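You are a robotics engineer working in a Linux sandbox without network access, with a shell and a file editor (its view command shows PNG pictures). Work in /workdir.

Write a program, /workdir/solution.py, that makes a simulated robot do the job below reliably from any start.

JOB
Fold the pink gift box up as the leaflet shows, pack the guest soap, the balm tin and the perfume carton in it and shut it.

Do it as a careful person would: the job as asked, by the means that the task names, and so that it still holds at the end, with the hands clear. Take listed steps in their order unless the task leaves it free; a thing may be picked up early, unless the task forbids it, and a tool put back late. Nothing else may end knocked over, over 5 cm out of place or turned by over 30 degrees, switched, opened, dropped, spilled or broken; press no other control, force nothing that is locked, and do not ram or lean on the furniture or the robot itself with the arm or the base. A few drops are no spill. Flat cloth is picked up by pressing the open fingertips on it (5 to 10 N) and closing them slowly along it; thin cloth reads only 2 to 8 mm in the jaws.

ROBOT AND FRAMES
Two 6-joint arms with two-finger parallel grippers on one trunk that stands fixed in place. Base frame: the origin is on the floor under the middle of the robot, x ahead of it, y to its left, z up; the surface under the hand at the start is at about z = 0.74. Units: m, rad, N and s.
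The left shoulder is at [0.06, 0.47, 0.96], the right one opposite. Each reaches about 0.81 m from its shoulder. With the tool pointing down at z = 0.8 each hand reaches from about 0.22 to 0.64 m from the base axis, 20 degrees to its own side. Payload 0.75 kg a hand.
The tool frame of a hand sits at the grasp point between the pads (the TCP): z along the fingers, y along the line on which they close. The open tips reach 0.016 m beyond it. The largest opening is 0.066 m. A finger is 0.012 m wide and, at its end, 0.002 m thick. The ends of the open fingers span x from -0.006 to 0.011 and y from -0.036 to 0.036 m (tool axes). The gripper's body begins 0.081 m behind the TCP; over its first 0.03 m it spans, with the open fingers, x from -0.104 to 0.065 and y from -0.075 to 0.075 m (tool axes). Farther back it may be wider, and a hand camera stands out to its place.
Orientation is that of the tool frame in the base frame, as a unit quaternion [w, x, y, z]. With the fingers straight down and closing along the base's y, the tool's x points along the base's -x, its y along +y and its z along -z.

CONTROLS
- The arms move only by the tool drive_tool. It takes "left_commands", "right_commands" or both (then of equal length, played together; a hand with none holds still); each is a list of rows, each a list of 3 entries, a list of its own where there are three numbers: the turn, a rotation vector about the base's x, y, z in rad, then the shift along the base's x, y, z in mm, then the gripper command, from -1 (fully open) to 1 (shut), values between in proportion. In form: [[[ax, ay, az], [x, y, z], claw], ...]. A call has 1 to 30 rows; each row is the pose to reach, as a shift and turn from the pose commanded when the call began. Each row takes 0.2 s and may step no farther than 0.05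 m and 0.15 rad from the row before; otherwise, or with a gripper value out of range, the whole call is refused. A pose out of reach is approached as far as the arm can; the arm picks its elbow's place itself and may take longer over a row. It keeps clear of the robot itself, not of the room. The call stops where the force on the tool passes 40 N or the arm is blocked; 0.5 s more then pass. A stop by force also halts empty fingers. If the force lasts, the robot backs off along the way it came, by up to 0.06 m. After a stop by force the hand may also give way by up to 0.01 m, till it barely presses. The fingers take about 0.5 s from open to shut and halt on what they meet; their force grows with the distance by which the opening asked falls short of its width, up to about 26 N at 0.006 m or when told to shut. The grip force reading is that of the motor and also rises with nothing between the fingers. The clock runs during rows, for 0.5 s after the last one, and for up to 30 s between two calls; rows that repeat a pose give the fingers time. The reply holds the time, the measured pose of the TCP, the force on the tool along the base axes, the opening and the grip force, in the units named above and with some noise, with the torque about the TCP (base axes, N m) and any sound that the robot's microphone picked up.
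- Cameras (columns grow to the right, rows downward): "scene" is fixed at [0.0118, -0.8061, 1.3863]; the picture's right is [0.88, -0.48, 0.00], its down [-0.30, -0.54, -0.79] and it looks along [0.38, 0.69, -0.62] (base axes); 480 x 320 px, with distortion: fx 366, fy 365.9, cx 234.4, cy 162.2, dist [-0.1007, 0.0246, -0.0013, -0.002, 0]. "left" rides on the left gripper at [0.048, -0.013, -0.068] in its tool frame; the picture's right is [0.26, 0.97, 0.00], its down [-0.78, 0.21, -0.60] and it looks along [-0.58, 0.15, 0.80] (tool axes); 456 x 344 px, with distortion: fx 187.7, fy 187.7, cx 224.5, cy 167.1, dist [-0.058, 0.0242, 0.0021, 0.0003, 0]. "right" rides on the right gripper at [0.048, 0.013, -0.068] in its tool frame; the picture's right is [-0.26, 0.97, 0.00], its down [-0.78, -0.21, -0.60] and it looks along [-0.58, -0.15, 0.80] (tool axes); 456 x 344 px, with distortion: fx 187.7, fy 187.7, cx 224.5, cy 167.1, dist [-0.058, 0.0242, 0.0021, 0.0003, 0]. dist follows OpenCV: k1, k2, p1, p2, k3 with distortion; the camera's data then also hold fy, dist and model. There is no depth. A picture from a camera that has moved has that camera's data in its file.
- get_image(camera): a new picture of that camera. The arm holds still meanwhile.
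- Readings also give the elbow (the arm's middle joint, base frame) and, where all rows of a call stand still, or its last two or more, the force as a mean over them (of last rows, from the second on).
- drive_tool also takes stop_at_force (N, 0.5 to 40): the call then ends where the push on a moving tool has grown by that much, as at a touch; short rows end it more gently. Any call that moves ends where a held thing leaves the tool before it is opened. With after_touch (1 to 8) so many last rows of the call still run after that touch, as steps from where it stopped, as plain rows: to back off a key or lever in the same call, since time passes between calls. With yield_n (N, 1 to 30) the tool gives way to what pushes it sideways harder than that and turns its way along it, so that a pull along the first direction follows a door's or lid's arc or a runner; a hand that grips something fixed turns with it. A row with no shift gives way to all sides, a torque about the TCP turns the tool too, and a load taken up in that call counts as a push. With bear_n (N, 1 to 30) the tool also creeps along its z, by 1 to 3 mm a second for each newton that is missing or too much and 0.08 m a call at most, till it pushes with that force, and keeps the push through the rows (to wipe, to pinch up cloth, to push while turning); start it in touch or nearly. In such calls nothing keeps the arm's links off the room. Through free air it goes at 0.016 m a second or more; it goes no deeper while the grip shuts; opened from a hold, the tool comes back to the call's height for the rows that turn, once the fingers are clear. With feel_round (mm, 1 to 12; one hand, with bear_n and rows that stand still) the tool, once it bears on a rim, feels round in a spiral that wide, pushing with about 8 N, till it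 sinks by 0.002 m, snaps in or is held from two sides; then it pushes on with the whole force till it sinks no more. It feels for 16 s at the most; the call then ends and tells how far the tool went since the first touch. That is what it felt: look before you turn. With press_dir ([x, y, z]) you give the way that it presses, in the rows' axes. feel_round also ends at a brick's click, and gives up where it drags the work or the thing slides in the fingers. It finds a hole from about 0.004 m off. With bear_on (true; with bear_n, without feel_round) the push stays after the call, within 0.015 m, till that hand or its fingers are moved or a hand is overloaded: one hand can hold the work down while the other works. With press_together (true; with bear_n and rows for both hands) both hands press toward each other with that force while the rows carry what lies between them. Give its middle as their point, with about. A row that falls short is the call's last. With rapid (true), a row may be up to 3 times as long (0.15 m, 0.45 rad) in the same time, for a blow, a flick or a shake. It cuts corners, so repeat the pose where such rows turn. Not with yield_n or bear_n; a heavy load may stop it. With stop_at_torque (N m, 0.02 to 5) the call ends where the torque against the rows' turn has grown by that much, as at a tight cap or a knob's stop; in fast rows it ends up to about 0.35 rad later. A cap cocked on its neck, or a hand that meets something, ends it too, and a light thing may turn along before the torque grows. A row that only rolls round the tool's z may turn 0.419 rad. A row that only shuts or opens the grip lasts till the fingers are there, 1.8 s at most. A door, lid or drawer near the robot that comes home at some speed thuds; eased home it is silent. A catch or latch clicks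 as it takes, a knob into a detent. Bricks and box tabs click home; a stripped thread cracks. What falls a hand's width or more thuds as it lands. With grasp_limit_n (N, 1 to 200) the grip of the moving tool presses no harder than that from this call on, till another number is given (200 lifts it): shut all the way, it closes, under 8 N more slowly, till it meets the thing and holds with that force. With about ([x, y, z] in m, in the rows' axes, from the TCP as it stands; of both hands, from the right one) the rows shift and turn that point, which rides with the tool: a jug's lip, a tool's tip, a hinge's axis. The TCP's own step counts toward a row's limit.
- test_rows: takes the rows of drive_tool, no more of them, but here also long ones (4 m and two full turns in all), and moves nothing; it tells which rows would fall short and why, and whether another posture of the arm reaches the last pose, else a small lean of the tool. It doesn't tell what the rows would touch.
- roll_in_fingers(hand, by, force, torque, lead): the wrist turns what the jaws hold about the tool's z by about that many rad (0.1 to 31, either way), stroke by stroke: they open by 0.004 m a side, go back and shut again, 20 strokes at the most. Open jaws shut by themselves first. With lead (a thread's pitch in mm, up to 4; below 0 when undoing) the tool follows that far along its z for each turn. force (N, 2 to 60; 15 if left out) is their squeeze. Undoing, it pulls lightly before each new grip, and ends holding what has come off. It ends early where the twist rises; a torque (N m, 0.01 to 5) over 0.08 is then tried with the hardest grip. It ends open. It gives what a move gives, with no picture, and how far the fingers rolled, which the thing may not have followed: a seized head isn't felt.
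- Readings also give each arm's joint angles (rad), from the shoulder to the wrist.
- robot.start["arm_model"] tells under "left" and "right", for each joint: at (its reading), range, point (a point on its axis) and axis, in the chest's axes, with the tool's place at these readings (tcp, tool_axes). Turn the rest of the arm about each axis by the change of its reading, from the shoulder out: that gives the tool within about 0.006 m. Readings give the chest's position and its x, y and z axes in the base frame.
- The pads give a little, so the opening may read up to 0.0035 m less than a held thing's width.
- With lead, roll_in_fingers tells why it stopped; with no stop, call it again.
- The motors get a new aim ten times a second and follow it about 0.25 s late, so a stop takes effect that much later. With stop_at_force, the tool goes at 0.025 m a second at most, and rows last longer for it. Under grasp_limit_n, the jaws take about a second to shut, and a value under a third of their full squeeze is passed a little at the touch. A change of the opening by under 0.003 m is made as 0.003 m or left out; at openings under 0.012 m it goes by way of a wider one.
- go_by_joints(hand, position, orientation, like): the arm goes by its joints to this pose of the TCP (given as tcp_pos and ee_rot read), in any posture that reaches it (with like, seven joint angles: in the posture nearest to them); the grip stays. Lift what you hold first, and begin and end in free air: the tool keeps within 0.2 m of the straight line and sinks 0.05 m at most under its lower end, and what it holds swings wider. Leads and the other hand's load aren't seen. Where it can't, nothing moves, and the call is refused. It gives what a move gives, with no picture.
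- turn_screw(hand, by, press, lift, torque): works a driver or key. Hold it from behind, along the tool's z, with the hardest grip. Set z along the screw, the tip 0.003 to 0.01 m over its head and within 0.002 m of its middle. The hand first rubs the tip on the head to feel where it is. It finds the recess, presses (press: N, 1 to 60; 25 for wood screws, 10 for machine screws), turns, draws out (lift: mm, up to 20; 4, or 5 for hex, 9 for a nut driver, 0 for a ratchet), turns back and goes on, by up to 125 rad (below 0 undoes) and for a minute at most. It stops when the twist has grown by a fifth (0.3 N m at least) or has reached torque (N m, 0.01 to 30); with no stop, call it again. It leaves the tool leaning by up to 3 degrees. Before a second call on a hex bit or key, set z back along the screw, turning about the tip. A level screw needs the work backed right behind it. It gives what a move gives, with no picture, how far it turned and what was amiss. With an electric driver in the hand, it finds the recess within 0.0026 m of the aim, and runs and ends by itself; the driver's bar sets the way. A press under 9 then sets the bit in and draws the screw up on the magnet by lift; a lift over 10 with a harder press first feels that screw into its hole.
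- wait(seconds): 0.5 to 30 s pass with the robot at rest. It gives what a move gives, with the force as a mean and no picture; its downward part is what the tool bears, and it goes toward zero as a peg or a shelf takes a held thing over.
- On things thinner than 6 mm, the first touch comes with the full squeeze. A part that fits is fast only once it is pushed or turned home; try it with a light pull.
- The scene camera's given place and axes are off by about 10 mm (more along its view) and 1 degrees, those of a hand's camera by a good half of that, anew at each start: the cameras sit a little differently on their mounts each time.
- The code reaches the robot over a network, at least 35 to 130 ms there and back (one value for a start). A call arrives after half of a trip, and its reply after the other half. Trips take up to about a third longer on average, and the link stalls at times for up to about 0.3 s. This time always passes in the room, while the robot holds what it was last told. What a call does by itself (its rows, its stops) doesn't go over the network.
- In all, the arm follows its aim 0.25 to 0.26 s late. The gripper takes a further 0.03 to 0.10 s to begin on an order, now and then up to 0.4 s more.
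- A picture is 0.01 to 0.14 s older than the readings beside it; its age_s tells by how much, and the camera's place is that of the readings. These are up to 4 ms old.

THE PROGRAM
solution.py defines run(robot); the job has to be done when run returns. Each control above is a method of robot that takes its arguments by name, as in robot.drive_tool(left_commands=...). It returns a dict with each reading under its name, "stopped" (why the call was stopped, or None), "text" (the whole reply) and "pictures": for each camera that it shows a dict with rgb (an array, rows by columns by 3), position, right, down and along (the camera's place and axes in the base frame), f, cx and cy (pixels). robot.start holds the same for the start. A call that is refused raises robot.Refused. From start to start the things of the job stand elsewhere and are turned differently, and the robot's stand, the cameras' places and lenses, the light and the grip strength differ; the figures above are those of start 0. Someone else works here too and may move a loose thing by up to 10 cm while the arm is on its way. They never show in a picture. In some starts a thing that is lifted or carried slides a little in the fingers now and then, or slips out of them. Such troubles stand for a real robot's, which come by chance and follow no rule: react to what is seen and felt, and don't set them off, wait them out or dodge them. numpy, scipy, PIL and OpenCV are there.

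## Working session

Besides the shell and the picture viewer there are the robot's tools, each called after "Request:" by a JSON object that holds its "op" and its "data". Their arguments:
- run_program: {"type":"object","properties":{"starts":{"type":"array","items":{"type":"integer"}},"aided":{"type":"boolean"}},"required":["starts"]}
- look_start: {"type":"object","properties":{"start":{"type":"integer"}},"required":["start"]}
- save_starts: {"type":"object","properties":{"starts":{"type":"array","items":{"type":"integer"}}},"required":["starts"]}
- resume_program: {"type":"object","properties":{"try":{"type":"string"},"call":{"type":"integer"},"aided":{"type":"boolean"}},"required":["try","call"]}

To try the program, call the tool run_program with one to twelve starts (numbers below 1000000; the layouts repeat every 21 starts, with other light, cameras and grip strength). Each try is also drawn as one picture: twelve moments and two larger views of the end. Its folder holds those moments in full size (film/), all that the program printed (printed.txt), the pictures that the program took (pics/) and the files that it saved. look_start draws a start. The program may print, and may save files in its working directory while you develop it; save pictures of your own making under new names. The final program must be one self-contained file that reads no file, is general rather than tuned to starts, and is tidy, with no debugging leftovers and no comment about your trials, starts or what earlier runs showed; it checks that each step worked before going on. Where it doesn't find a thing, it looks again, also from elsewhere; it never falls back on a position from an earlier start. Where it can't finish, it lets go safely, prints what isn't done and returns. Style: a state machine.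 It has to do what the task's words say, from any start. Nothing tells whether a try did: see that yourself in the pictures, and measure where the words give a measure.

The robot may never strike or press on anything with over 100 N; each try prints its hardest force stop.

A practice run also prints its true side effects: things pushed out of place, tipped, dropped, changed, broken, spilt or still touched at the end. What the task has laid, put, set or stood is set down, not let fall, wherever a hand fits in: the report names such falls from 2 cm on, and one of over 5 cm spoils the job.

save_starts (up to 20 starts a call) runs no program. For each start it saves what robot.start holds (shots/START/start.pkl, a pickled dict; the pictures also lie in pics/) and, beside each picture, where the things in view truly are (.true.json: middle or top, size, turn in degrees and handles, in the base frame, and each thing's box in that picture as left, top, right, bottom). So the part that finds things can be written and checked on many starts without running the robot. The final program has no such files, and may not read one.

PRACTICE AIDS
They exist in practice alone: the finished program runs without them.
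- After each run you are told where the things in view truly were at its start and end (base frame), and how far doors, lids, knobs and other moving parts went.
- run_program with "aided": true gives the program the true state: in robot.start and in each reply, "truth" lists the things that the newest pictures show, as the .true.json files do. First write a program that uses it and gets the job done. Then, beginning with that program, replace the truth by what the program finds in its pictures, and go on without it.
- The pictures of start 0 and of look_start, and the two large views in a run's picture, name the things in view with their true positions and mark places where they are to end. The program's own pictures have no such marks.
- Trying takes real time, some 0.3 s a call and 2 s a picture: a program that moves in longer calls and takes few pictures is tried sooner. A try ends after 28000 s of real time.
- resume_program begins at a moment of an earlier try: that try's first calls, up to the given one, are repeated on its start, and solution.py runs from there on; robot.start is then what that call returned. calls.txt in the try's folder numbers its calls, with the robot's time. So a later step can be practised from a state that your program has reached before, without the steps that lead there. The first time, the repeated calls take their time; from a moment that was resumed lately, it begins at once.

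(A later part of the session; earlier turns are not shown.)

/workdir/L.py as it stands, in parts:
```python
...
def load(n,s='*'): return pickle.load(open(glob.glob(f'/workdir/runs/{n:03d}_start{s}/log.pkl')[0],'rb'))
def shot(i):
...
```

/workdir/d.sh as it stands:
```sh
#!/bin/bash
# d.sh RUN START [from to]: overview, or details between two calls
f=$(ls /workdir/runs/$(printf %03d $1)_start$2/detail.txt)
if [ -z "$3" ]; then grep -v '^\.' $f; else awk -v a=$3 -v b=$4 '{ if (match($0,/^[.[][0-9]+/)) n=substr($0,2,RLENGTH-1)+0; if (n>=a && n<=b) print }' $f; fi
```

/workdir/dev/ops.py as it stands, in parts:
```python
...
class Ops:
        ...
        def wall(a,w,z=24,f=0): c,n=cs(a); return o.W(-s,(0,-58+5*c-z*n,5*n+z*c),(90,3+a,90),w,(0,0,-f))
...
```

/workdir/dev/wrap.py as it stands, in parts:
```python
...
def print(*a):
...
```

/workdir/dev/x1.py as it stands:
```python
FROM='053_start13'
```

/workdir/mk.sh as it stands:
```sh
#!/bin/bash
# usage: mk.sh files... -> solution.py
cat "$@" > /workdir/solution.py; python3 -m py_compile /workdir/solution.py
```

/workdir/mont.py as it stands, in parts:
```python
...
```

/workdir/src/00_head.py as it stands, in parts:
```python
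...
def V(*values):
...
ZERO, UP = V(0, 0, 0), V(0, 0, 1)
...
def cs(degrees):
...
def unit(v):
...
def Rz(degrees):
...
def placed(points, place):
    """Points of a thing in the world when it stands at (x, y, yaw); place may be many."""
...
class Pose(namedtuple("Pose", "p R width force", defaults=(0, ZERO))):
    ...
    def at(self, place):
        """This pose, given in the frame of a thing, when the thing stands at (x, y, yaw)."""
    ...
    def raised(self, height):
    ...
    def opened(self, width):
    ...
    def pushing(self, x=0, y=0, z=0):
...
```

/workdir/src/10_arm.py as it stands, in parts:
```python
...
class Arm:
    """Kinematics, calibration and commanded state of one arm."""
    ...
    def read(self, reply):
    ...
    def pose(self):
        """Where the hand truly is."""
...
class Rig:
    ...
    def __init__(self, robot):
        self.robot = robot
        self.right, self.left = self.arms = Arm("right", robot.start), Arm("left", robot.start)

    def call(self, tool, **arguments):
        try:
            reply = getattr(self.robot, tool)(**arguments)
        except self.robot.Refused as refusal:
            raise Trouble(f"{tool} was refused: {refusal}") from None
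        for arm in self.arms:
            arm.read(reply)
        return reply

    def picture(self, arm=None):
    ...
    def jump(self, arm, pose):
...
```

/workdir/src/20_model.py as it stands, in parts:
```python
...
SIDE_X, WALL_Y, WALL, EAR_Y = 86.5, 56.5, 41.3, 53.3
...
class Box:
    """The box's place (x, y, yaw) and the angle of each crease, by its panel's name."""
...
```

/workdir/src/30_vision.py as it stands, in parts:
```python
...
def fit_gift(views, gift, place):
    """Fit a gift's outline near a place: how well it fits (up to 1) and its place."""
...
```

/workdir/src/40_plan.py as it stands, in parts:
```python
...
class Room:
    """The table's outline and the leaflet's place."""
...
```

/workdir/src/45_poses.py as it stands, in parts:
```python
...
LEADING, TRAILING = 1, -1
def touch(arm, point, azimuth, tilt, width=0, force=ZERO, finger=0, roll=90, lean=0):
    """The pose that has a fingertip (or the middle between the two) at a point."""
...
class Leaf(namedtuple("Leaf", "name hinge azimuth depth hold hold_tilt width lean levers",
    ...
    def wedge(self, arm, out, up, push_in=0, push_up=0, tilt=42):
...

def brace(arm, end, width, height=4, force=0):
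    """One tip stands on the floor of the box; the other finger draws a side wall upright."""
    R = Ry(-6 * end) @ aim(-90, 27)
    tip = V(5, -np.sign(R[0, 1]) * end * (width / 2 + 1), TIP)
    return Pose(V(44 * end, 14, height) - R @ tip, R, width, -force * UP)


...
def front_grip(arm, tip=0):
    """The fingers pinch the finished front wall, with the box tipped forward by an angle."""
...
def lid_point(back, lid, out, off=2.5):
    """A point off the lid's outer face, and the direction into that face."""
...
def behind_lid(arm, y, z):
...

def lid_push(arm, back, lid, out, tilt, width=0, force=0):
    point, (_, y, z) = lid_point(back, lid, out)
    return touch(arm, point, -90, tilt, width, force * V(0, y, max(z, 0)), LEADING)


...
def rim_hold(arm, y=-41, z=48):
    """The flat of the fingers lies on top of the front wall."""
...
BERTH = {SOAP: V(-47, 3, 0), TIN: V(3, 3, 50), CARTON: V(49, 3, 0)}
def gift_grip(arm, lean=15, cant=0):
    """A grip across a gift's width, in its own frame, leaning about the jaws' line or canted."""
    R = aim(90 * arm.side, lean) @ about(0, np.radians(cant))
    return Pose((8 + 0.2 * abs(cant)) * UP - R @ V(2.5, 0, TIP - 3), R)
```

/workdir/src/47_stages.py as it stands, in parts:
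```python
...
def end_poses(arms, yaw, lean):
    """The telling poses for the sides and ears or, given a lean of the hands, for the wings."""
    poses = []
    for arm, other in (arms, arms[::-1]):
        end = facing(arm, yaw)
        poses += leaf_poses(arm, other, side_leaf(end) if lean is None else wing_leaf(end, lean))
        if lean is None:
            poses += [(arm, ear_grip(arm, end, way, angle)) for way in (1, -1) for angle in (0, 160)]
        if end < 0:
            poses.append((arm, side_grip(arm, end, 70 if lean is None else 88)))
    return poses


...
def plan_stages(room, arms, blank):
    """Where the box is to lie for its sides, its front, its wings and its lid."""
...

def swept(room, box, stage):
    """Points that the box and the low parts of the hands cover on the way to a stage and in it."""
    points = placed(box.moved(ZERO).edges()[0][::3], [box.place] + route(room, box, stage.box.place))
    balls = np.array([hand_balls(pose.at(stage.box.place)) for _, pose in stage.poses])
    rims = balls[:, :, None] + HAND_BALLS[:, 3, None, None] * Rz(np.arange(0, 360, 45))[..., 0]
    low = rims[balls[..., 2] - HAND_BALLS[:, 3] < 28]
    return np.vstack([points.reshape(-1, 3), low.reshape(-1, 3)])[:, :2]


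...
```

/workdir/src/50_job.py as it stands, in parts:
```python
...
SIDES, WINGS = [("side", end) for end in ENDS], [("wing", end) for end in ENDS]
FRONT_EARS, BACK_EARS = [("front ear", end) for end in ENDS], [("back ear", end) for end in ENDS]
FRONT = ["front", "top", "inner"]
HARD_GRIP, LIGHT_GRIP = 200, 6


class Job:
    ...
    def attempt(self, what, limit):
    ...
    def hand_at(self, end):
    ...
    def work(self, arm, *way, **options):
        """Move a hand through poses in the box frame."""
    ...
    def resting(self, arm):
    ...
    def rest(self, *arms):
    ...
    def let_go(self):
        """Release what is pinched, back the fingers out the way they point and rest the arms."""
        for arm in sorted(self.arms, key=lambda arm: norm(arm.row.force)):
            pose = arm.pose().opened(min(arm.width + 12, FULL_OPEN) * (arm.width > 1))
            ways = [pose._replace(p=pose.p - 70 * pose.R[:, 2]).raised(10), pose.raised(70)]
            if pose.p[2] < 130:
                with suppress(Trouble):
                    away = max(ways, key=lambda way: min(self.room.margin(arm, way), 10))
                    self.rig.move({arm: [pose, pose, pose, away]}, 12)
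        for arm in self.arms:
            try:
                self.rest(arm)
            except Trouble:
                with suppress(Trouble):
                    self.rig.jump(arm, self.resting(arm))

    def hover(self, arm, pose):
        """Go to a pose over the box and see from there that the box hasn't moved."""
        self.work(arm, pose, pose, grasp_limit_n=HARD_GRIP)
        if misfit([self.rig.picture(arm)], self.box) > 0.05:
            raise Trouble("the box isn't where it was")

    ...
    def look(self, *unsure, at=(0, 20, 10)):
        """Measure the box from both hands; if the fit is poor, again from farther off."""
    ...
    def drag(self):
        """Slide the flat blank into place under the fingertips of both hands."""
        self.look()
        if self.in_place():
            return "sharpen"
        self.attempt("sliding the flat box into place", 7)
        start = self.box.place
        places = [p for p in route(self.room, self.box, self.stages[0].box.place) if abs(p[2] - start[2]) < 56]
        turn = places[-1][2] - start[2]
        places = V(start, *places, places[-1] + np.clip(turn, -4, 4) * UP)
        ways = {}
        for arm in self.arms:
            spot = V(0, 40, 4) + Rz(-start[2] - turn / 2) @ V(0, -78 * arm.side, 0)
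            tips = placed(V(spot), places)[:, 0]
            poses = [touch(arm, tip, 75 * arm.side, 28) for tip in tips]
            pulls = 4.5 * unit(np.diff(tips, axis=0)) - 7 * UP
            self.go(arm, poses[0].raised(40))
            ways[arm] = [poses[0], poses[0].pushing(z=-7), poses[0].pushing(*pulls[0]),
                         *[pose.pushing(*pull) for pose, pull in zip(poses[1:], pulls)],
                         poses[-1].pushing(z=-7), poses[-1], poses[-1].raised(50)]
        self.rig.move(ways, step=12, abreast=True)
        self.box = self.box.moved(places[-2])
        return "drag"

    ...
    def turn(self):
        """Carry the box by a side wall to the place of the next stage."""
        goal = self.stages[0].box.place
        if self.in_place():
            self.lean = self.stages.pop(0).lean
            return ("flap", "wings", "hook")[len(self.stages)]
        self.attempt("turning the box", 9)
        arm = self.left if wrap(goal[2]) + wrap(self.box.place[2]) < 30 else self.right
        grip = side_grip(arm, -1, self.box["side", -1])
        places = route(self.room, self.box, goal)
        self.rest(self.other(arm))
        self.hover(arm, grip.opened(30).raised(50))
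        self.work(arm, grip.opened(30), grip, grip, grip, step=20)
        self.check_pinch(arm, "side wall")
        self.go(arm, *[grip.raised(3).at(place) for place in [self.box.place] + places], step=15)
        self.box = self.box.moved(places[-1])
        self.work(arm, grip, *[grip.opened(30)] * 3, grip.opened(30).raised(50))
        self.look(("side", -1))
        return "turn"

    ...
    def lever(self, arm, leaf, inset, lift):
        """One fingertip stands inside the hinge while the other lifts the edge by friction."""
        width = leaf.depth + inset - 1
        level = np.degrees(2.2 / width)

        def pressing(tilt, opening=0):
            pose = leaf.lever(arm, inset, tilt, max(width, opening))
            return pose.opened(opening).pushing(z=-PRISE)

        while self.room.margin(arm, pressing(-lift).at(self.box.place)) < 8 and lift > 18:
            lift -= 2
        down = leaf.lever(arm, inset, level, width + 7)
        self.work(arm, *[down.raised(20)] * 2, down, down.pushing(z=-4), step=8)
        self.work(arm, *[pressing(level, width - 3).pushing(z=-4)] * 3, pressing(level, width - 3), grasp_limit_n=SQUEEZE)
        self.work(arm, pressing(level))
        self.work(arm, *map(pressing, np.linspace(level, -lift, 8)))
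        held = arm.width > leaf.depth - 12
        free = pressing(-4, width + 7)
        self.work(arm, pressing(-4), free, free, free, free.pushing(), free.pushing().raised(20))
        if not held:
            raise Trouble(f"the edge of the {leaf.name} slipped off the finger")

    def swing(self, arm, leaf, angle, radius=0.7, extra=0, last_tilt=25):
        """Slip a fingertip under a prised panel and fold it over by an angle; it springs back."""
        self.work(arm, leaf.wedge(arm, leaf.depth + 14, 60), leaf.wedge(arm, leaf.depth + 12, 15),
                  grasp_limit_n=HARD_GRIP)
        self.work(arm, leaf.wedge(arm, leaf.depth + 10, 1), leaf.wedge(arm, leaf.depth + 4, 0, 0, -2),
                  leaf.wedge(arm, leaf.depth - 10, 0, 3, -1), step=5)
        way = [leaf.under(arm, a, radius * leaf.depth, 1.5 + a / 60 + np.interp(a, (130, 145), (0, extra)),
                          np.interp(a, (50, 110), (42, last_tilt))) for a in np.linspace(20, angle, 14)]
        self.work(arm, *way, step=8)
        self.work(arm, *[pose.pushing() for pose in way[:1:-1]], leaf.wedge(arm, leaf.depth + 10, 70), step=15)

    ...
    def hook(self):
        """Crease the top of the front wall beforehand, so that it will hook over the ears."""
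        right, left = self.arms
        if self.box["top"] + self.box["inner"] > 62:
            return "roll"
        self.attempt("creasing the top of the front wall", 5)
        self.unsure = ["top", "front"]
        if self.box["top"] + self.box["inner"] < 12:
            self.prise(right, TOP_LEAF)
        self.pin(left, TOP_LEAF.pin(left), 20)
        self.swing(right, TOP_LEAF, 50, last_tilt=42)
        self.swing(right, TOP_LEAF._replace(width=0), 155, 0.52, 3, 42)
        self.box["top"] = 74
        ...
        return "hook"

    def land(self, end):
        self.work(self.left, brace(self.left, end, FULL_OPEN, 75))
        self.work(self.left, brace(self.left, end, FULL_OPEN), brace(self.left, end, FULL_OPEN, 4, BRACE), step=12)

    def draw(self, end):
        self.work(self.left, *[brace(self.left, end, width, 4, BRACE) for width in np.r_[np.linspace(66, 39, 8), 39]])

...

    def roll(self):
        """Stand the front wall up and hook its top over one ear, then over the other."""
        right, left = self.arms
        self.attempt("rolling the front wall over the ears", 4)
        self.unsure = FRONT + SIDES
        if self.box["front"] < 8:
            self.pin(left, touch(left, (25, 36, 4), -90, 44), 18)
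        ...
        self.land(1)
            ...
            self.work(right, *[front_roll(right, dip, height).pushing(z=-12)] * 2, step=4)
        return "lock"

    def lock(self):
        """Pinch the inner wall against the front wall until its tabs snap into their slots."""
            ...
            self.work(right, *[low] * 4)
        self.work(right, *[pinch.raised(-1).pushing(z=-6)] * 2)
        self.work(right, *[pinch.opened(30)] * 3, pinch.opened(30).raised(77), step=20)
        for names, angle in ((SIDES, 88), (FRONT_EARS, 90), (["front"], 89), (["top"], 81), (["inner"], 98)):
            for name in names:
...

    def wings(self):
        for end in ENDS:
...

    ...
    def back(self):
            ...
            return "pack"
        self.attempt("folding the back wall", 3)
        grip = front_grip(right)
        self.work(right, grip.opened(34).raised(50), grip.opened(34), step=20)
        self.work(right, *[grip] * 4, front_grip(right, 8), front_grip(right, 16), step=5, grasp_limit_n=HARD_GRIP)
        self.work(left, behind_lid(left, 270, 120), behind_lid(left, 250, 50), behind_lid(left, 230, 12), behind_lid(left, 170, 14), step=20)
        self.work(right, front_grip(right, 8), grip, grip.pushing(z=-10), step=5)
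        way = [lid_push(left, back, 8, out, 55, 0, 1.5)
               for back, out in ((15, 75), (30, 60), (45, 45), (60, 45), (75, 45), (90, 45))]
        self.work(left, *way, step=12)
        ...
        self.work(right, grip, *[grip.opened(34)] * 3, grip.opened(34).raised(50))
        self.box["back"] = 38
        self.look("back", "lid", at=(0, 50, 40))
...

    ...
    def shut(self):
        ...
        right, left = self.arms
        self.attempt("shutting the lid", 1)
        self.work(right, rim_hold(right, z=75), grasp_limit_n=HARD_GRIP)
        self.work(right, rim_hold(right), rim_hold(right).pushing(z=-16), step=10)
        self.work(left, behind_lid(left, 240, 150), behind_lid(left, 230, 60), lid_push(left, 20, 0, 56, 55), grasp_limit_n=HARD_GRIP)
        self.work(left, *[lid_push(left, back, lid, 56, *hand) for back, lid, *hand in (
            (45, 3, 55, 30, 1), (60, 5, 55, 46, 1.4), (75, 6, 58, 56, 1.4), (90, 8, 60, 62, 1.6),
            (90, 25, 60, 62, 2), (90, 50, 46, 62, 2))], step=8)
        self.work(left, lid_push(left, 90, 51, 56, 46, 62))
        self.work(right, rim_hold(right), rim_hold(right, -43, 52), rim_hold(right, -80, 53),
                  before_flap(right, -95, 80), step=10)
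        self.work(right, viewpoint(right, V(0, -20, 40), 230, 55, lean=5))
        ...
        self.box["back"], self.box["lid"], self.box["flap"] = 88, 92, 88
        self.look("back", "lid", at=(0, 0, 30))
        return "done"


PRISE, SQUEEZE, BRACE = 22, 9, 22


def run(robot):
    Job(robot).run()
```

```bash
cd /workdir && cat L.py && python3 - <<'E'
import pickle
L=pickle.load(open('runs/054_start13/log.pkl','rb'))
for i in (484,485,486,487,488,492,499,500):
    l=L[i]; r=l['r']
    print(i,l['tool'],r.get('clock'),r.get('left_tcp_pos'),r.get('left_ee_rot'),r.get('left_wrist_force'),r.get('left_width'),r.get('heard'),l['truth']['balm tin']['centre'])
print(L[487]['r']['text'][:1500])
E
ls runs/054_start13; cat runs/054_start13/printed.txt | tail -5
```

```text
import glob,json,pickle,time,sys,os
for _f in sorted(glob.glob('/workdir/src/*.py')): exec(compile(open(_f).read(),_f,'exec'))
from mont import mont
np.set_printoptions(precision=1,suppress=True,linewidth=200)
def load(n,s='*'): return pickle.load(open(glob.glob(f'/workdir/runs/{n:03d}_start{s}/log.pkl')[0],'rb'))
def shot(i):
    S=pickle.load(open(f'/workdir/shots/{i}/start.pkl','rb')); T={}
    for f in glob.glob(f'/workdir/shots/{i}/pics/*.true.json'):
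        for t in json.load(open(f))['things']: T[t['name']]=t
    return S,T
def tplace(t): return V(t['centre'][0]*1000,t['centre'][1]*1000,t['yaw'])
def views_of(L,arms=None):
    arms=arms or [Arm(h,L[0]['r']) for h in('right','left')]; vs=[]
    for l in L[1:]:
        for a in arms: a.read(l['r'])
        for c,d in l['r']['pictures'].items(): v=View(d,{a.name:a for a in arms}.get(c)); v.d=d; v.truth=l['truth']; vs.append(v)
    return arms,vs
def bgr(v):
    d=v.d; K=V((d['f'],0,d['cx']),(0,d['fy'],d['cy']),(0,0,1)); return cv2.undistort(d['rgb'],K,d['dist'])[...,::-1].copy()
def classes(v):
    im=bgr(v)//2
    for m,c in((v.table,(160,80,0)),(v.pink,(120,60,255)),(v.paper,(255,255,255)),(v.gifts[SOAP],(0,255,0)),(v.gifts[TIN],(0,220,255)),(v.gifts[CARTON],(255,0,200))): im[m]=c
    return im
def draw(v,polys,im=None,z=1,err=np.zeros(6),col=(0,255,0)):
    im=cv2.resize(bgr(v),None,fx=z,fy=z,interpolation=cv2.INTER_CUBIC) if im is None else im
    cv2.polylines(im,[np.int32(16*((v.pixels(p,err)+.5)*z-.5)) for p in polys],True,col,1,cv2.LINE_AA,4); return im
def tname(n): return 'pink gift box '+({'front':'front wall','top':'wall top','inner':'inner wall','back':'back wall','flap':'lid flap'}.get(n,n) if isinstance(n,str) else ('right ' if n[1]>0 else 'left ')+n[0].replace('wing','lid wing'))
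def short(n): return n if isinstance(n,str) else ''.join(w[0] for w in n[0].split())+'+-'[n[1]<0]
def tbox(T): return Box(np.r_[tplace(T['pink gift box']),[T.get(tname(p.name),{}).get('now',0) for p in PANELS[1:]]])
def look_at(L,i):
    """views and data of the look that ended at or before call i"""
    i=min(i,len(L)-1)
    while 'look' not in L[i]: i-=1
    k=L[i]['look']; vs=[]; j=i
    for eye,axes in k['cams'][::-1]:
        while L[j]['tool']!='get_image': j-=1
        d=list(L[j]['r']['pictures'].values())[0]; v=View(d); v.d=d; v.eye,v.axes=eye,axes; vs.insert(0,v); j-=1
    return vs,k,L[i]['truth']
484 drive_tool 1109.3 [0.6254, 0.2509, 0.8315] [0.127, 0.195, 0.971, -0.059] [-13.2, 5.0, 0.5] 0.0656 None [0.624, 0.246, 0.749]
485 get_image None None None None None None [0.624, 0.246, 0.749]
486 drive_tool 1111.2 [0.6237, 0.2506, 0.7605] [0.126, 0.189, 0.972, -0.059] [-8.2, 5.0, 7.4] 0.0614 None [0.633, 0.159, 0.749]
487 drive_tool 1116.2 [0.62, 0.2379, 0.7604] [0.128, 0.195, 0.971, -0.061] [0.0, -2.1, 4.6] 0.0 None [0.633, 0.159, 0.749]
488 drive_tool 1119.0 [0.6019, 0.2448, 0.8336] [0.126, 0.194, 0.971, -0.066] [13.7, -5.2, -3.5] 0.0 None [0.633, 0.159, 0.749]
492 get_image None None None None None None [0.633, 0.159, 0.749]
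499 drive_tool 1140.4 [0.6328, 0.1659, 0.7619] [0.251, 0.194, 0.945, -0.085] [-11.8, 6.6, 5.2] 0.063 None [0.633, 0.159, 0.749]
500 drive_tool 1143.0 [0.6343, 0.1654, 0.7617] [0.254, 0.193, 0.944, -0.086] [-12.9, 6.1, 3.6] 0.0432 None [0.632, 0.157, 0.75]
clock: 1116.2
left_tcp_pos: [0.62, 0.2379, 0.7604]
left_ee_rot: [0.128, 0.195, 0.971, -0.061]
left_wrist_force: [0.0, -2.1, 4.6]
left_mean force: [-3.0, 0.23, 5.38]
left_torque: [0.05, 0.24, 0.05]
left_width: 0.0
left_finger_force: 8.0
left_joint angles: [0.367, 0.969, 0.0, 1.045, 0.103, 0.857, -0.087]
left_elbow: [0.3222, 0.3691, 1.081]
right_tcp_pos: [0.2809, -0.3359, 1.0708]
right_ee_rot: [-0.061, -0.018, 0.991, 0.117]
right_wrist_force: [0.0, 1.2, -3.2]
right_mean force: [0.73, 0.83, -4.32]
right_torque: [0.16, -0.16, -0.09]
right_width: 0.0656
right_finger_force: 0.0
right_joint angles: [0.344, -0.321, 0.0, 1.892, 0.262, 1.613, 0.311]
right_elbow: [0.0242, -0.4831, 1.2628]
left joints allow a turn about the tool's z of: [2.967, -3.142]
chest position: [-0.0001, 0.0, 0.96]
chest axes: [[1.0, 0.0, 0.0001], [0.0, 1.0, 0.0], [-0.0001, 0.0, 1.0]]
calls.txt
detail.txt
film
film.png
log.pkl
pics
printed.txt
snap.pkl
solution.py
  LOOK err[-8.7  0.1 -0.2] mis 0.001 top 75/94 inner 98/85 back 87/87 lid 91/96 flap 88/83 be+ 85/89 be- 85/89 w- 96/91 |
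calls 535 pics 22 cpu 2 clock 1205.6
```

```bash
cd /workdir && for s in 13 2 4; do echo "== $s"; n=$(grep -m1 '] [0-9.]* lock' runs/053_start$s/detail.txt | sed 's/\[\([0-9]*\)\].*/\1/'); ./d.sh 53 $s $((n-5)) $((n+16)) | cut -c1-170 | grep -v 'look:\|rest:\|hover'; done; grep -h heard runs/05*/detail.txt | sort | uniq -c
```

```text
== 13
.296 roll:1675 r[-5.1 -44.8 18.4] e[-7.6 -1.9 -11.4] w33.0 | @=(410,7,-1) top=98 inner=34
.297 roll:1675 r[-4.8 -46.3 13.8] e[-7.3 -1.8 -11.2] w28.8 | inner=46
.298 roll:1675 r[-4.4 -48.5 9.7] e[-6.9 -1. -11.8] w22.4 | @=(409,8,0) inner=59
.299 roll:1675 r[-4.1 -48.6 8.9] e[-6.6 1.7 -10.2] w21.8 |
[300] 657.9 lock
.300 lock:1682 r[0.2 -47.4 14.6] e[-2.3 2.6 1.6] w21.4 | @=(412,9,2) tilt=3 back=3
.301 lock:1687 r[-0.7 -49.9 2.6] e[-3.2 0.1 -3.4] w25.0 | @=(412,5,2) tilt=0 back=0
.302 lock:1688 r[2.5 -48.5 5.8] e[0. 1.5 -0.2] w8.3 | @=(415,15,2) front=90 top=73 inner=107 s+=88 s-=88
.303 lock:1689 r[-2.4 -53.5 2.6] e[-4.9 -3.5 -9.4] w8.3 | @=(410,9,3) top=75 inner=105
   heard click, click
.304 lock:1690 r[1.9 -50.1 86.1] e[-0.6 -0.1 -3.9] w30.4 | top=81 inner=98
  LOOK err[-9.2  0.9 -0.6] mis 0.000 front 90/89 top 79/81 inner 98/98 s+ 92/88 s- 85/88 |
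[308] 670.9 clear
[308] 670.9 turn
.311 turn:1521 l[-91. 24.6 19.5] e[-2.7 2.1 -3.9] w1.9 | @=(405,10,3)
.312 turn:1523 l[-75. 93.1 25.6] e[-1.2 -0.1 -0.9] w1.9 | @=(296,15,-97) tilt=1
.313 turn:1525 l[-88.7 23.3 73.7] e[-0.4 0.8 0.3] w29.8 | @=(296,14,-97) tilt=0
  LOOK err[-9.4  1.   0.1] mis 0.000 s- 92/88 |
== 2
.272 roll:1675 r[-5.3 -43.3 19.2] e[-7.8 -0.4 -10.6] w32.5 | @=(405,-3,-2) front=88 inner=35
.273 roll:1675 r[-4.8 -46.7 13.1] e[-7.3 -2.1 -11.9] w28.5 | @=(404,-6,-2) inner=47
.274 roll:1675 r[-4.9 -49.2 10.3] e[-7.4 -1.6 -11.2] w22.1 | @=(404,-7,-1) inner=62
.275 roll:1675 r[-4.2 -49.1 9.3] e[-6.7 1.2 -9.8] w21.7 |
[276] 581.3 lock
.276 lock:1682 r[0.4 -47.7 13.6] e[-2.1 2.3 0.6] w21.6 | @=(408,-6,1) tilt=2 back=2
.277 lock:1687 r[0.4 -51.5 3.2] e[-2.1 -1.5 -2.8] w26.4 | @=(408,-11,1) tilt=0 inner=57 back=0
.278 lock:1688 r[2.2 -49.5 3.8] e[-0.3 0.5 -2.2] w19.3 | @=(410,-6,1) top=83 inner=81
.279 lock:1687 r[0.8 -51.1 3.8] e[-1.7 -1.1 -2.2] w26.8 | @=(408,-11,1) top=87 inner=66
.280 lock:1688 r[2. -48.8 4.6] e[-0.5 1.2 -1.4] w8.5 | @=(410,0,1) front=90 top=72 inner=108 s-=88
.281 lock:1689 r[-1.8 -53.8 2.5] e[-4.3 -3.8 -9.5] w8.5 | @=(406,-4,1) top=74 inner=106
   heard click, click
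.282 lock:1690 r[1.2 -50.4 87.5] e[-1.3 -0.4 -2.5] w29.7 | @=(406,-5,1) top=81 inner=98
  LOOK err[5.8 7.  0.5] mis 0.000 front 91/89 top 80/81 inner 98/98 s+ 92/88 s- 84/88 |
[286] 599.0 clear
[286] 599.0 turn
.289 turn:1521 l[-86.9 22.1 22.6] e[1.9 -0.4 -0.8] w2.1 |
.290 turn:1523 l[-96.7 88.8 26.2] e[0.3 -0.5 -0.2] w1.9 | @=(286,-5,-90)
.291 turn:1525 l[-88.7 23.9 74.3] e[0.1 1.4 0.9] w30.0 | @=(286,-6,-91)
  LOOK err[4.9 6.6 0.9] mis 0.000 s+ 93/88 s- 92/88 |
== 4
.303 roll:1675 r[1.2 -38.7 35.7] e[-1.3 4.2 5.9] w32.8 | top=92 inner=18
.304 roll:1675 r[1.5 -37.8 36.1] e[-1. 6.7 11.1] w31.5 | top=88 inner=26
.305 roll:1675 r[1.4 -38.1 32.1] e[-1.1 9.5 10.6] w22.3 | front=87 top=49 inner=87 s-=84 fe+=98
   STOP stopped in row 2 (right hand): the held thing left the tool; the commanded pose is now the measured one ['roll:1675', 'work:1275', 'go:1271', 'move:1865']
.307 roll:1675 r[2.9 -56.3 13.1] e[0.4 -6. -6. ] w14.5 | @=(391,-18,0) front=89 top=77 inner=91 s+=88 s-=88 fe+=89
[308] 662.3 lock
.308 lock:1682 r[4.2 -50.9 13. ] e[1.7 -0.9 -0. ] w8.2 | @=(393,-8,0) top=72 inner=108
.309 lock:1689 r[4.5 -49.5 13.8] e[2. 0.5 1.8] w8.2 |
.310 lock:1690 r[2.3 -49.9 87.1] e[-0.2 0.1 -2.9] w30.4 | top=70
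  LOOK err[0.9 1.9 0.3] mis 0.000 front 90/90 top 80/70 inner 98/108 s+ 92/88 s- 85/88 |
[314] 671.3 clear
[314] 671.3 turn
.317 turn:1521 l[-87.1 17.5 28. ] e[1.2 -5. 4.6] w1.9 | @=(392,-9,0)
.318 turn:1523 l[-78.9 91. 30.4] e[2.1 -3.8 4. ] w1.9 | @=(295,-6,-90) inner=106
.319 turn:1525 l[-85.1 24.5 76.5] e[3.2 2. 3.1] w29.8 |
  LOOK err[ 1.2  1.8 -0.2] mis 0.000 top 80/71 inner 98/106 s- 91/88 |
[323] 693.3 turn
[323] 693.3 wings
      3    heard click, click
```

```bash
cd /workdir && cat > ed.py <<'E'
def sub(f,*pairs):
    f='/workdir/src/'+f if '/' not in f else f
    s=open(f).read()
    for a,b in zip(pairs[::2],pairs[1::2]):
        assert s.count(a)==1,(s.count(a),a)
        s=s.replace(a,b)
    open(f,'w').write(s)
def between(f,a,b,new):
    f='/workdir/src/'+f if '/' not in f else f
    s=open(f).read(); assert s.count(a)==1,(s.count(a),a)
    i=s.index(a); j=s.index(b,i+len(a)); open(f,'w').write(s[:i]+new+s[j:])
E
python3 - <<'E'
from ed import *
sub('10_arm.py',
'''        self.robot = robot
''','''        self.robot, self.clicks = robot, 0
''',
'''            arm.read(reply)
        return reply''','''            arm.read(reply)
        self.clicks += str(reply.get("heard")).count("click")
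        return reply''')
sub('45_poses.py',
'''def brace(arm''','''def ear_squeeze(arm, end, angle, spare=0):
    """The jaws span the corner between a side wall and its back ear, turned in by an angle."""
    c, s = cs(90 - angle / 2)
    point = V(end * (SIDE_X + 1), EAR_Y, 24) + (28 * c - 8) * V(-end * s, -c, 0)
    return touch(arm, point, 90 + 90 * end, 2, 56 * s + 3 * c + spare, roll=-arm.side * end * angle / 2)


def brace(arm''',
'''def lid_push(arm, back, lid, out, tilt, width=0, force=0):
    point, (_, y, z) = lid_point(back, lid, out)
    return touch(arm, point, -90, tilt, width, force * V(0, y, max(z, 0)), LEADING)
''','''def lid_push(arm, back, lid, out, width=0, force=0, off=2.5):
    point, (_, y, z) = lid_point(back, lid, out, off)
    tilt = np.interp(back + lid, (65, 98, 115, 140), (55, 60, 60, 46))
    return touch(arm, point, -90, tilt, width, force * V(0, y, max(z, 0)), LEADING)
''',
'(8 + 0.2 * abs(cant))','(10 + 0.2 * abs(cant))')
sub('47_stages.py',
'''for angle in (0, 160)]
''','''for angle in (0, 160)]
        else:
            poses += [(arm, ear_squeeze(arm, end, angle)) for angle in (76, 172)]
''',
'''def swept(''','''def drag_poses(room, arms, places):
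    """For each hand, the poses that keep its fingertips on one spot of the sliding blank."""
    def poses(arm, y, tilt):
        spot = V(0, y, 4) + Rz(-(places[0, 2] + places[-1, 2]) / 2) @ V(0, -78 * arm.side, 0)
        return [touch(arm, tip, 75 * arm.side, tilt) for tip in placed(V(spot), places)[:, 0]]

    def margin(ways):
        return min(20, *[room.margin(arm, pose) for arm in arms for pose in ways[arm]])

    return max(({arm: poses(arm, y, tilt) for arm in arms}
                for tilt, y in product((28, 38, 15), (40, 0, 80, -40, 120))), key=margin)


def swept(''')
f='50_job.py'
sub(f,
'''HARD_GRIP, LIGHT_GRIP = 200, 6
''','''HARD_GRIP, EDGE_GRIP, LIGHT_GRIP = 200, 9, 6
PRESS = 22      # a fingertip's push that keeps the box from sliding
''',
'''PRISE, SQUEEZE, BRACE = 22, 9, 22


''','',
'''            try:
                self.rest(arm)
            except Trouble:
                with suppress(Trouble):
                    self.rig.jump(arm, self.resting(arm))
''','''            with suppress(Trouble):
                self.rest(arm)
            with suppress(Trouble):
                self.rig.jump(arm, self.resting(arm))
''',
'''        ways = {}
        for arm in self.arms:
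            spot = V(0, 40, 4) + Rz(-start[2] - turn / 2) @ V(0, -78 * arm.side, 0)
            tips = placed(V(spot), places)[:, 0]
            poses = [touch(arm, tip, 75 * arm.side, 28) for tip in tips]
            pulls = 4.5 * unit(np.diff(tips, axis=0)) - 7 * UP
''','''        ways = drag_poses(self.room, self.arms, places)
        for arm, poses in ways.items():
            pulls = 4.5 * unit(np.diff([pose.p for pose in poses], axis=0)) - 7 * UP
''',
'("flap", "wings", "hook")','("flap", "tuck", "hook")',
'2.2 / width','3.3 / width','z=-PRISE','z=-PRESS',
'''grasp_limit_n=SQUEEZE)
        self.work(arm, pressing(level))
        self.work(arm, *map(pressing, np.linspace(level, -lift, 8)))
''','''
                  grasp_limit_n=EDGE_GRIP)
        self.work(arm, pressing(level, width - 3), *map(pressing, np.linspace(level, -lift, 8)))
''',
'''leaf.wedge(arm, leaf.depth + 10, 1), leaf.wedge(arm, leaf.depth + 4, 0, 0, -2),
                  leaf.wedge(arm, leaf.depth - 10, 0, 3, -1), step=5)''',
'''leaf.wedge(arm, leaf.depth + 10, 2.8), leaf.wedge(arm, leaf.depth - 10, 2.8, 1.5), step=5)''',
'4, BRACE), step','4, PRESS), step','4, BRACE) for','4, PRESS) for',
'''            return "roll"
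''','''            return "front"
''',
'''    def roll(self):
''','''    def front(self):
        """Roll the front wall over the ears and lock it; a click tells that it is locked."""
        standing = min(self.box[name] for name in SIDES + ["front"]) > 80
        if standing and self.rig.clicks:
            return "clear"
        self.attempt("locking the front wall", 5)
        self.unsure, self.rig.clicks = FRONT + SIDES, 0
        if standing:
            self.hover(self.right, front_grip(self.right).opened(50).raised(50))
            self.work(self.right, front_grip(self.right).opened(50))
        else:
            self.roll()
        self.lock()
        for name, angle in zip(SIDES + FRONT_EARS + FRONT, (88, 88, 90, 90, 89, 81, 98)):
            self.box[name] = angle
        self.look(*self.unsure)
        return "front"

    def roll(self):
''',
'''        self.attempt("rolling the front wall over the ears", 4)
        self.unsure = FRONT + SIDES
''','',
'''        return "lock"
''','')
between(f,'''        for names, angle in ((SIDES, 88)''','    def wings(self)','''        if not self.rig.clicks and locked:
            self.work(right, rim_hold(right, z=75))
            self.work(right, rim_hold(right), *[rim_hold(right).pushing(z=-14)] * 2, rim_hold(right, z=75), step=10)

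    def tuck(self):
        """Crease the back ears fully against the side walls, so that they clear the back wall."""
        for ear in BACK_EARS:
            if self.box[ear] < 86:
                self.attempt("creasing the back ears", 6)
                self.unsure = []
                arm, angles = self.hand_at(ear[1]), np.linspace(78, 172, 9)
                self.hover(arm, ear_squeeze(arm, ear[1], 78, 18).raised(45))
                self.work(arm, ear_squeeze(arm, ear[1], 78, 18), *[ear_squeeze(arm, ear[1], a, -2) for a in angles],
                          *[ear_squeeze(arm, ear[1], 172).opened(0)] * 2, step=15)
                width = arm.width
                self.work(arm, *[ear_squeeze(arm, ear[1], a, 12) for a in angles[:0:-1]],
                          ear_squeeze(arm, ear[1], 90, 12).raised(45))
                self.look()
                self.box[ear] = 90 if 4 < width < 11 else 80
                return "tuck"
        return "wings"

''')
sub(f,'''        self.work(right, *[pinch.raised(-1).pushing(z=-6)] * 2)
''','''        locked = right.width < 11.5
        self.work(right, *[pinch.raised(-1).pushing(z=-6)] * 2)
''',
'''        self.attempt("folding the back wall", 3)
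        grip = front_grip(right)
        self.work(right, grip.opened(34).raised(50), grip.opened(34), step=20)
''','''        self.attempt("folding the back wall", 4)
        self.unsure = ["back", "lid"]
        grip = front_grip(right)
        self.hover(right, grip.opened(34).raised(50))
        self.work(right, grip.opened(34), step=20)
''',
'''step=5, grasp_limit_n=HARD_GRIP)
        self.work(left, behind_lid(left, 270''','''step=5)
        self.work(left, behind_lid(left, 270''',
'''lid_push(left, back, 8, out, 55, 0, 1.5)''','''lid_push(left, back, max(8, self.box["lid"]), out, 0, 1.5)''',
'(60, 45), (75, 45), (90, 45))]','(60, 45), (78, 45))]',
'self.box["back"] = 38','self.box["back"] = 33',
'''        self.attempt("shutting the lid", 1)
        self.work(right, rim_hold(right, z=75), grasp_limit_n=HARD_GRIP)
''','''        back, lid = self.box["back"], max(self.box["lid"], 5)
        if back > 80 and back + lid > 172:
            return "done"
        self.attempt("shutting the lid", 4)
        self.unsure = ["back", "lid", "flap"]
        self.hover(right, rim_hold(right, z=75))
''')
between(f,'''        self.work(left, behind_lid(left, 240, 150)''','''        self.work(right, rim_hold(right), rim_hold(right, -43''',
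'''        self.work(left, behind_lid(left, 240, 150), behind_lid(left, 230, 60),
                  lid_push(left, back, lid, 56, off=20), grasp_limit_n=HARD_GRIP)
        self.work(left, *[lid_push(left, a, lid, 56, np.interp(a + lid, (25, 50, 65, 95), (0, 30, 46, 62)), 1.4)
                          for a in np.linspace(back + 10, 90, 4)],
                  *[lid_push(left, 90, a, 56, 62, 2) for a in (max(lid, 25), 50)], step=8)
        self.work(left, lid_push(left, 90, 51, 56, 62))
''')
sub(f,'''        self.look("back", "lid", at=(0, 0, 30))
        return "done"''','''        self.look("back", "lid", at=(0, 0, 30))
        return "shut"''',
'''                self.rig.picture(arm)
''','''                print('  BERTH', *fit_gift([self.rig.picture(arm)], gift, berth), berth)
''')
E
sed -i 's/, $/,/' src/50_job.py; cat rooms.py | head -40; cat > t.py <<'E'
from L import *
R=pickle.load(open('rooms.pkl','rb'))
S,_=shot(0); arms=[Arm(h,S) for h in('right','left')]
for s,(table,leaf,place,gifts) in sorted(R.items()):
    room=Room(table,leaf); st=plan_stages(room,arms,Box(place))
    print(s,place,*[f'{x.box.place} {x.lean} m{min(room.margin(a,p.at(x.box.place)) for a,p in x.poses):.0f}' for x in st])
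E
python3 t.py | sed 's/  */ /g'
```

```text
from L import *
ims=[];out={};OLD=pickle.load(open('rooms.pkl','rb'))
for i in range(21):
    S,T=shot(i); b=Box(tplace(T['pink gift box'])); vs=[]
    for c in('left','right','scene'):
        v=View(S['pictures'][c],Arm(c,S) if c!='scene' else None); v.d=S['pictures'][c]; e,A=v.eye,v.axes
        if locate_camera(v,b): vs.append(v)
        elif c=='scene': v.eye,v.axes=e,A; vs.append(v)
    R=Room(find_table(vs)); R.leaflet=find_leaflet(vs,b,R); G=[find_gift(vs,g,R) for g in GIFTS]
    print(i,(R.leaflet-OLD[i][1]).astype(int),[None if p is None or g.name not in T else wrap(p-tplace(T[g.name]),V(1e4,1e4,180)).round().astype(int).tolist()[:3 if g is not TIN else 2] for g,p in zip(GIFTS,G)])
    out[i]=(R.table,R.leaflet,b.place,[tplace(T[g.name]) for g in GIFTS])
    c=cv2.findContours(np.uint8(R.on_table(GROUND)>0),0,2)[0][0]; c=cv2.convexHull(c)[:,0]
    ims.append(draw(v,[placed(LEAFLET,R.leaflet),GROUND[c[:,1],c[:,0]]]))
mont(ims,'view/a.png',5,0.7)
0 [ 307. -200. -121.] [390. 15. -90.] 0 m30 [390. 15. 0.] 0 m36 [290. 0. -90.] -12 m34 [380. 0. 0.] 0 m34
1 [ 377. -181. -81.] [330. -60. -90.] 0 m23 [390. -45. 0.] 0 m35 [290. 0. -90.] -12 m34 [390. -45. 0.] 0 m51
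2 [441. 3. 124.] [410. 0. 90.] 0 m32 [410. 0. 0.] 0 m41 [290. 0. -90.] -12 m34 [400. -15. 0.] 0 m34
3 [411. -49. 107.] [410. 0. 90.] 0 m32 [410. 0. 0.] 0 m41 [340. 0. -90.] -25 m31 [400. -15. 0.] 0 m34
4 [335. -20. -82.] [330. -15. -90.] 0 m23 [390. -15. 0.] 0 m36 [290. 0. -90.] -12 m34 [390. -15. 0.] 0 m39
5 [ 309. -66. -108.] [400. 0. -90.] 0 m35 [400. 0. 0.] 0 m46 [290. 0. -90.] -12 m34 [400. -15. 0.] 0 m34
6 [ 341. -109. -76.] [330. -60. -90.] 0 m23 [390. -45. 0.] 0 m35 [290. 0. -90.] -12 m34 [390. -45. 0.] 0 m51
7 [ 358. -3. -103.] [390. -15. -90.] 0 m30 [390. -15. 0.] 0 m36 [290. 0. -90.] -12 m34 [390. -15. 0.] 0 m39
8 [401. -5. -50.] [410. 0. -90.] 0 m32 [410. 0. 0.] 0 m41 [460. 30. 90.] 0 m38 [400. -15. 0.] 0 m34
9 [409. -14. -93.] [410. 0. -90.] 0 m32 [410. 0. 0.] 0 m41 [340. 0. -90.] -25 m31 [400. -15. 0.] 0 m34
10 [381. 38. -75.] [390. -15. -90.] 0 m30 [390. -15. 0.] 0 m36 [290. 0. -90.] -12 m34 [390. -15. 0.] 0 m39
11 [ 414. -120. -56.] [410. 0. -90.] 0 m32 [410. 0. 0.] 0 m41 [290. 15. -97.] -12 m34 [400. -15. 0.] 0 m34
12 [ 299. -116. -103.] [330. -15. -90.] 0 m23 [390. -15. 0.] 0 m36 [290. 0. -90.] -12 m34 [390. -15. 0.] 0 m39
13 [314. -8. -85.] [400. 0. -90.] 0 m35 [400. 0. 0.] 0 m46 [340. 0. -90.] -25 m31 [400. -15. 0.] 0 m34
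14 [419. -63. 161.] [410. 0. 90.] 0 m28 [390. -30. 0.] 0 m36 [300. -30. -90.] -25 m30 [370. -15. 0.] 0 m32
15 [ 321. 21. -122.] [400. 0. -90.] 0 m35 [400. 0. 0.] 0 m46 [290. 0. -90.] -12 m34 [400. -15. 0.] 0 m34
16 [460. 15. 86.] [410. 0. 90.] 0 m32 [410. 0. 0.] 0 m41 [340. 0. -90.] -25 m31 [400. -15. 0.] 0 m34
17 [ 455. -96. -146.] [410. 0. -90.] 0 m32 [410. 0. 0.] 0 m41 [340. 0. -90.] -25 m31 [400. -15. 0.] 0 m34
18 [ 410. -23. -156.] [410. 0. -90.] 0 m32 [410. 0. 0.] 0 m41 [340. 0. -90.] -25 m31 [400. -15. 0.] 0 m34
19 [ 416. -70. -120.] [410. 0. -90.] 0 m32 [410. 0. 0.] 0 m41 [450. 0. 90.] 0 m37 [400. -15. 0.] 0 m34
20 [437. 1. 76.] [410. 0. 90.] 0 m32 [410. 0. 0.] 0 m41 [340. 0. -90.] -25 m31 [400. -15. 0.] 0 m34
```

```bash
cd /workdir && printf "FROM='053_start2'\nAT='tuck'\ndef fix(job): job.rig.clicks=2\n" > dev/x1.py && ./mk.sh src/*.py dev/wrap.py dev/x1.py && ./d.sh 53 2 | grep '^\[3[0-5]'
```

```text
[32] 42.5 clear
[320] 681.4 wings
[345] 740.9 wings
[345] 740.9 clear
[345] 740.9 turn
[354] 762.0 turn
[354] 762.0 flap
```

Request:
{"op": "resume_program", "data": {"try": "053_start2", "call": 294, "aided": true}}

```text
start 2: the program ran to its end; ended at 1182 s after 313 calls; force stops 0; side effects: none; picture: runs/055_start2/film.png
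truly, at the start (base frame, m): pink gift box middle [0.441, 0.003, 0.741], turned 124.0 degrees; guest soap middle [0.304, 0.18, 0.749], turned -79.0 degrees; pink gift box inside top [0.44, 0.002, 0.743], turned 124.0 degrees; balm tin middle [0.49, 0.268, 0.749], turned 35.0 degrees; perfume carton middle [0.381, -0.351, 0.75], turned -114.0 degrees; pink gift box lid middle [0.317, -0.08, 0.741], turned to -0.0 degrees (shut 90.0, open 0.0); pink gift box lid flap middle [0.261, -0.118, 0.741], turned to 0.0 degrees (shut 90.0, open 0.0); pink gift box left lid wing middle [0.369, -0.162, 0.741], turned to 0.0 degrees (shut 90.0, open 0.0); pink gift box back wall middle [0.377, -0.04, 0.741], turned to -0.0 degrees (shut 90.0, open 0.0); pink gift box left back ear middle [0.437, -0.129, 0.741], turned to 0.0 degrees (shut 90.0, open 0.0); pink gift box right front ear middle [0.447, 0.136, 0.741], turned to -0.0 degrees (shut 90.0, open 0.0); pink gift box right side middle [0.381, 0.092, 0.741], turned to 0.0 degrees (shut 90.0, open 0.0); pink gift box right lid wing middle [0.261, -0.001, 0.741], turned to 0.0 degrees (shut 90.0, open 0.0); pink gift box right back ear middle [0.318, 0.049, 0.741], turned to 0.0 degrees (shut 90.0, open 0.0); pink gift box left side middle [0.501, -0.086, 0.741], turned to 0.0 degrees (shut 90.0, open 0.0); pink gift box front wall middle [0.505, 0.046, 0.741], turned to -0.0 degrees (shut 90.0, open 0.0)
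truly, at the end (base frame, m): pink gift box middle [0.398, -0.021, 0.742], turned -1.0 degrees; guest soap middle [0.301, 0.315, 0.749], turned 0.0 degrees; pink gift box inside top [0.398, -0.019, 0.743], turned -1.0 degrees; balm tin middle [0.518, 0.296, 0.749], turned 52.0 degrees; perfume carton middle [0.381, -0.351, 0.75], turned -114.0 degrees; pink gift box lid flap middle [0.402, 0.164, 0.825], turned to 59.3 degrees (shut 90.0, open 0.0); pink gift box left lid wing middle [0.319, 0.114, 0.799], turned to 90.7 degrees (shut 90.0, open 0.0); pink gift box lid middle [0.401, 0.117, 0.785], turned to 0.1 degrees (shut 90.0, open 0.0); pink gift box right lid wing middle [0.482, 0.111, 0.799], turned to 90.9 degrees (shut 90.0, open 0.0); pink gift box wall top middle [0.397, -0.074, 0.783], turned to 83.9 degrees (shut 90.0, open 0.0); pink gift box left front ear middle [0.336, -0.073, 0.763], turned to 89.5 degrees (shut 90.0, open 0.0); pink gift box front wall middle [0.397, -0.078, 0.762], turned to 89.3 degrees (shut 90.0, open 0.0); pink gift box inner wall middle [0.397, -0.071, 0.763], turned to 95.1 degrees (shut 90.0, open 0.0); pink gift box left back ear middle [0.336, 0.033, 0.762], turned to 91.6 degrees (shut 90.0, open 0.0); pink gift box back wall middle [0.4, 0.054, 0.751], turned to 28.0 degrees (shut 90.0, open 0.0); pink gift box left side middle [0.311, -0.019, 0.762], turned to 88.7 degrees (shut 90.0, open 0.0)
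truly, parts that move: pink gift box lid turns from 90 (shut) to 0 (open) degrees: -0 at the start, -0.4 to 7.9 on the way, 0.1 at the end; pink gift box lid flap turns from 90 (shut) to 0 (open) degrees: 0 at the start, 0 to 119.1 on the way, 59.3 at the end; pink gift box left lid wing turns from 90 (shut) to 0 (open) degrees: 0 at the start, 0 to 172 on the way, 90.7 at the end; pink gift box back wall turns from 90 (shut) to 0 (open) degrees: -0 at the start, -0.8 to 71.9 on the way, 28 at the end; pink gift box left back ear turns from 90 (shut) to 0 (open) degrees: 0 at the start, -4 to 172 on the way, 91.6 at the end; pink gift box right front ear turns from 90 (shut) to 0 (open) degrees: -0 at the start, -4 to 145.2 on the way, 89.5 at the end; pink gift box right side turns from 90 (shut) to 0 (open) degrees: 0 at the start, 0 to 137.2 on the way, 88.7 at the end; pink gift box right lid wing turns from 90 (shut) to 0 (open) degrees: 0 at the start, 0 to 172 on the way, 90.9 at the end
Not done: 5 tries failed at: packing the guest soap
calls 608 pics 142 cpu 7 clock 1182.4
```

```bash
cd /workdir && ./d.sh 55 2 | grep -v LOOK | cut -c1-150 | head -70; ./d.sh 55 2 295 309 | grep -v 'look\|rest' | cut -c1-150
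```

```text
resume (621.1, (0.2383, 0.1003, 0.931)) 621.2
[295] 621.2 tuck
[302] 642.5 tuck
[309] 668.7 tuck
[316] 689.7 tuck
[316] 689.7 wings
[339] 741.3 wings
[362] 792.6 wings
[362] 792.6 clear
[362] 792.6 turn
[371] 814.3 turn
[371] 814.3 flap
[394] 862.0 flap
[394] 862.0 back
[406] 885.7 back
[406] 885.7 pack
  GIFT guest soap None 
  GIFT guest soap None 
  GIFT guest soap [302.6 320.6   2. ] [1.6 5.6 2. ]
  GIFT guest soap None 
  GIFT guest soap None 
  GIFT guest soap [307.1 331.8   0.5] [ 6.1 16.8  0.5]
  GIFT guest soap None 
  GIFT guest soap None 
  GIFT guest soap [306.1 333.8   0.5] [ 5.1 18.8  0.5]
  GIFT guest soap None 
  GIFT guest soap None 
  GIFT guest soap [305.  331.5   0.5] [ 4.  16.5  0.5]
Trouble at 'pack': the guest soap isn't where it was seen
[439] 934.6 recover
[446] 944.5 pack
  GIFT guest soap None 
  GIFT guest soap None 
  GIFT guest soap [305.6 334.4   0.5] [ 4.6 19.4  0.5]
  GIFT guest soap None 
  GIFT guest soap None 
  GIFT guest soap [306.2 333.5  -0.2] [ 5.2 18.5 -0.2]
  GIFT guest soap None 
  GIFT guest soap None 
  GIFT guest soap [306.8 332.7   0.5] [ 5.8 17.7  0.5]
  GIFT guest soap None 
  GIFT guest soap None 
  GIFT guest soap [306.8 333.4   0.5] [ 5.8 18.4  0.5]
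Trouble at 'pack': the guest soap isn't where it was seen
[479] 993.1 recover
[486] 1002.9 pack
  GIFT guest soap None 
  GIFT guest soap None 
  GIFT guest soap [306.  334.5   0.5] [ 5.  19.5  0.5]
  GIFT guest soap None 
  GIFT guest soap None 
  GIFT guest soap [305.1 332.1   0.5] [ 4.1 17.1  0.5]
  GIFT guest soap None 
  GIFT guest soap None 
  GIFT guest soap [306.5 331.7   0.5] [ 5.5 16.7  0.5]
  GIFT guest soap None 
  GIFT guest soap None 
  GIFT guest soap [302.3 319.9   0.5] [1.3 4.9 0.5]
Trouble at 'pack': the guest soap isn't where it was seen
[519] 1051.6 recover
[526] 1061.4 pack
  GIFT guest soap None 
  GIFT guest soap None 
  GIFT guest soap [307.1 333.1   2. ] [ 6.1 18.1  2. ]
  GIFT guest soap None 
  GIFT guest soap None 
  GIFT guest soap [305.8 334.3  -0.2] [ 4.8 19.3 -0.2]
  GIFT guest soap None 
  GIFT guest soap None 
  GIFT guest soap [302.6 319.7   1.2] [1.6 4.7 1.2]
[295] 621.2 tuck
.295 hover:1333 r[78.9 45.3 68.5] e[0.8 -0.4 -0.6] w65.7 | @=(286,-6,-91) front=89 top=81 inner=98 s+=88 s-=88 fe+=90 fe-=90 be+=81 be-=79
.296 hovermis 0.000
.297 tuck:1739 r[86.1 30.5 25.2] e[0.1 -0.4 1.2] w2.1 | @=(247,-12,-82) be+=162
.298 tuck:1742 r[78.6 44.2 69.5] e[1.2 1. 0.5] w54.1 | @=(246,-12,-82) be+=86
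  LOOK err[4.6 5.4 0.6] mis 0.000 s+ 94/88 |
[302] 642.5 tuck
.302 hover:1333 r[78.1 45.7 69.6] e[-0. 0. 0.5] w66.0 |
.303 hovermis 0.000
.304 tuck:1739 r[84.4 31.7 25.3] e[-1.5 0.8 1.3] w4.6 | @=(235,-5,-89) be+=161
.305 tuck:1742 r[77.3 43.7 69.6] e[-0.1 0.5 0.5] w53.7 | @=(233,-7,-90) be+=95
  LOOK err[5.2 5.  0.7] mis 0.000 s+ 94/88 be+ 80/95 |
[309] 668.7 tuck
.309 hover:1333 l[-77.7 46.3 69.9] e[0.4 0.6 0.9] w66.0 |
```

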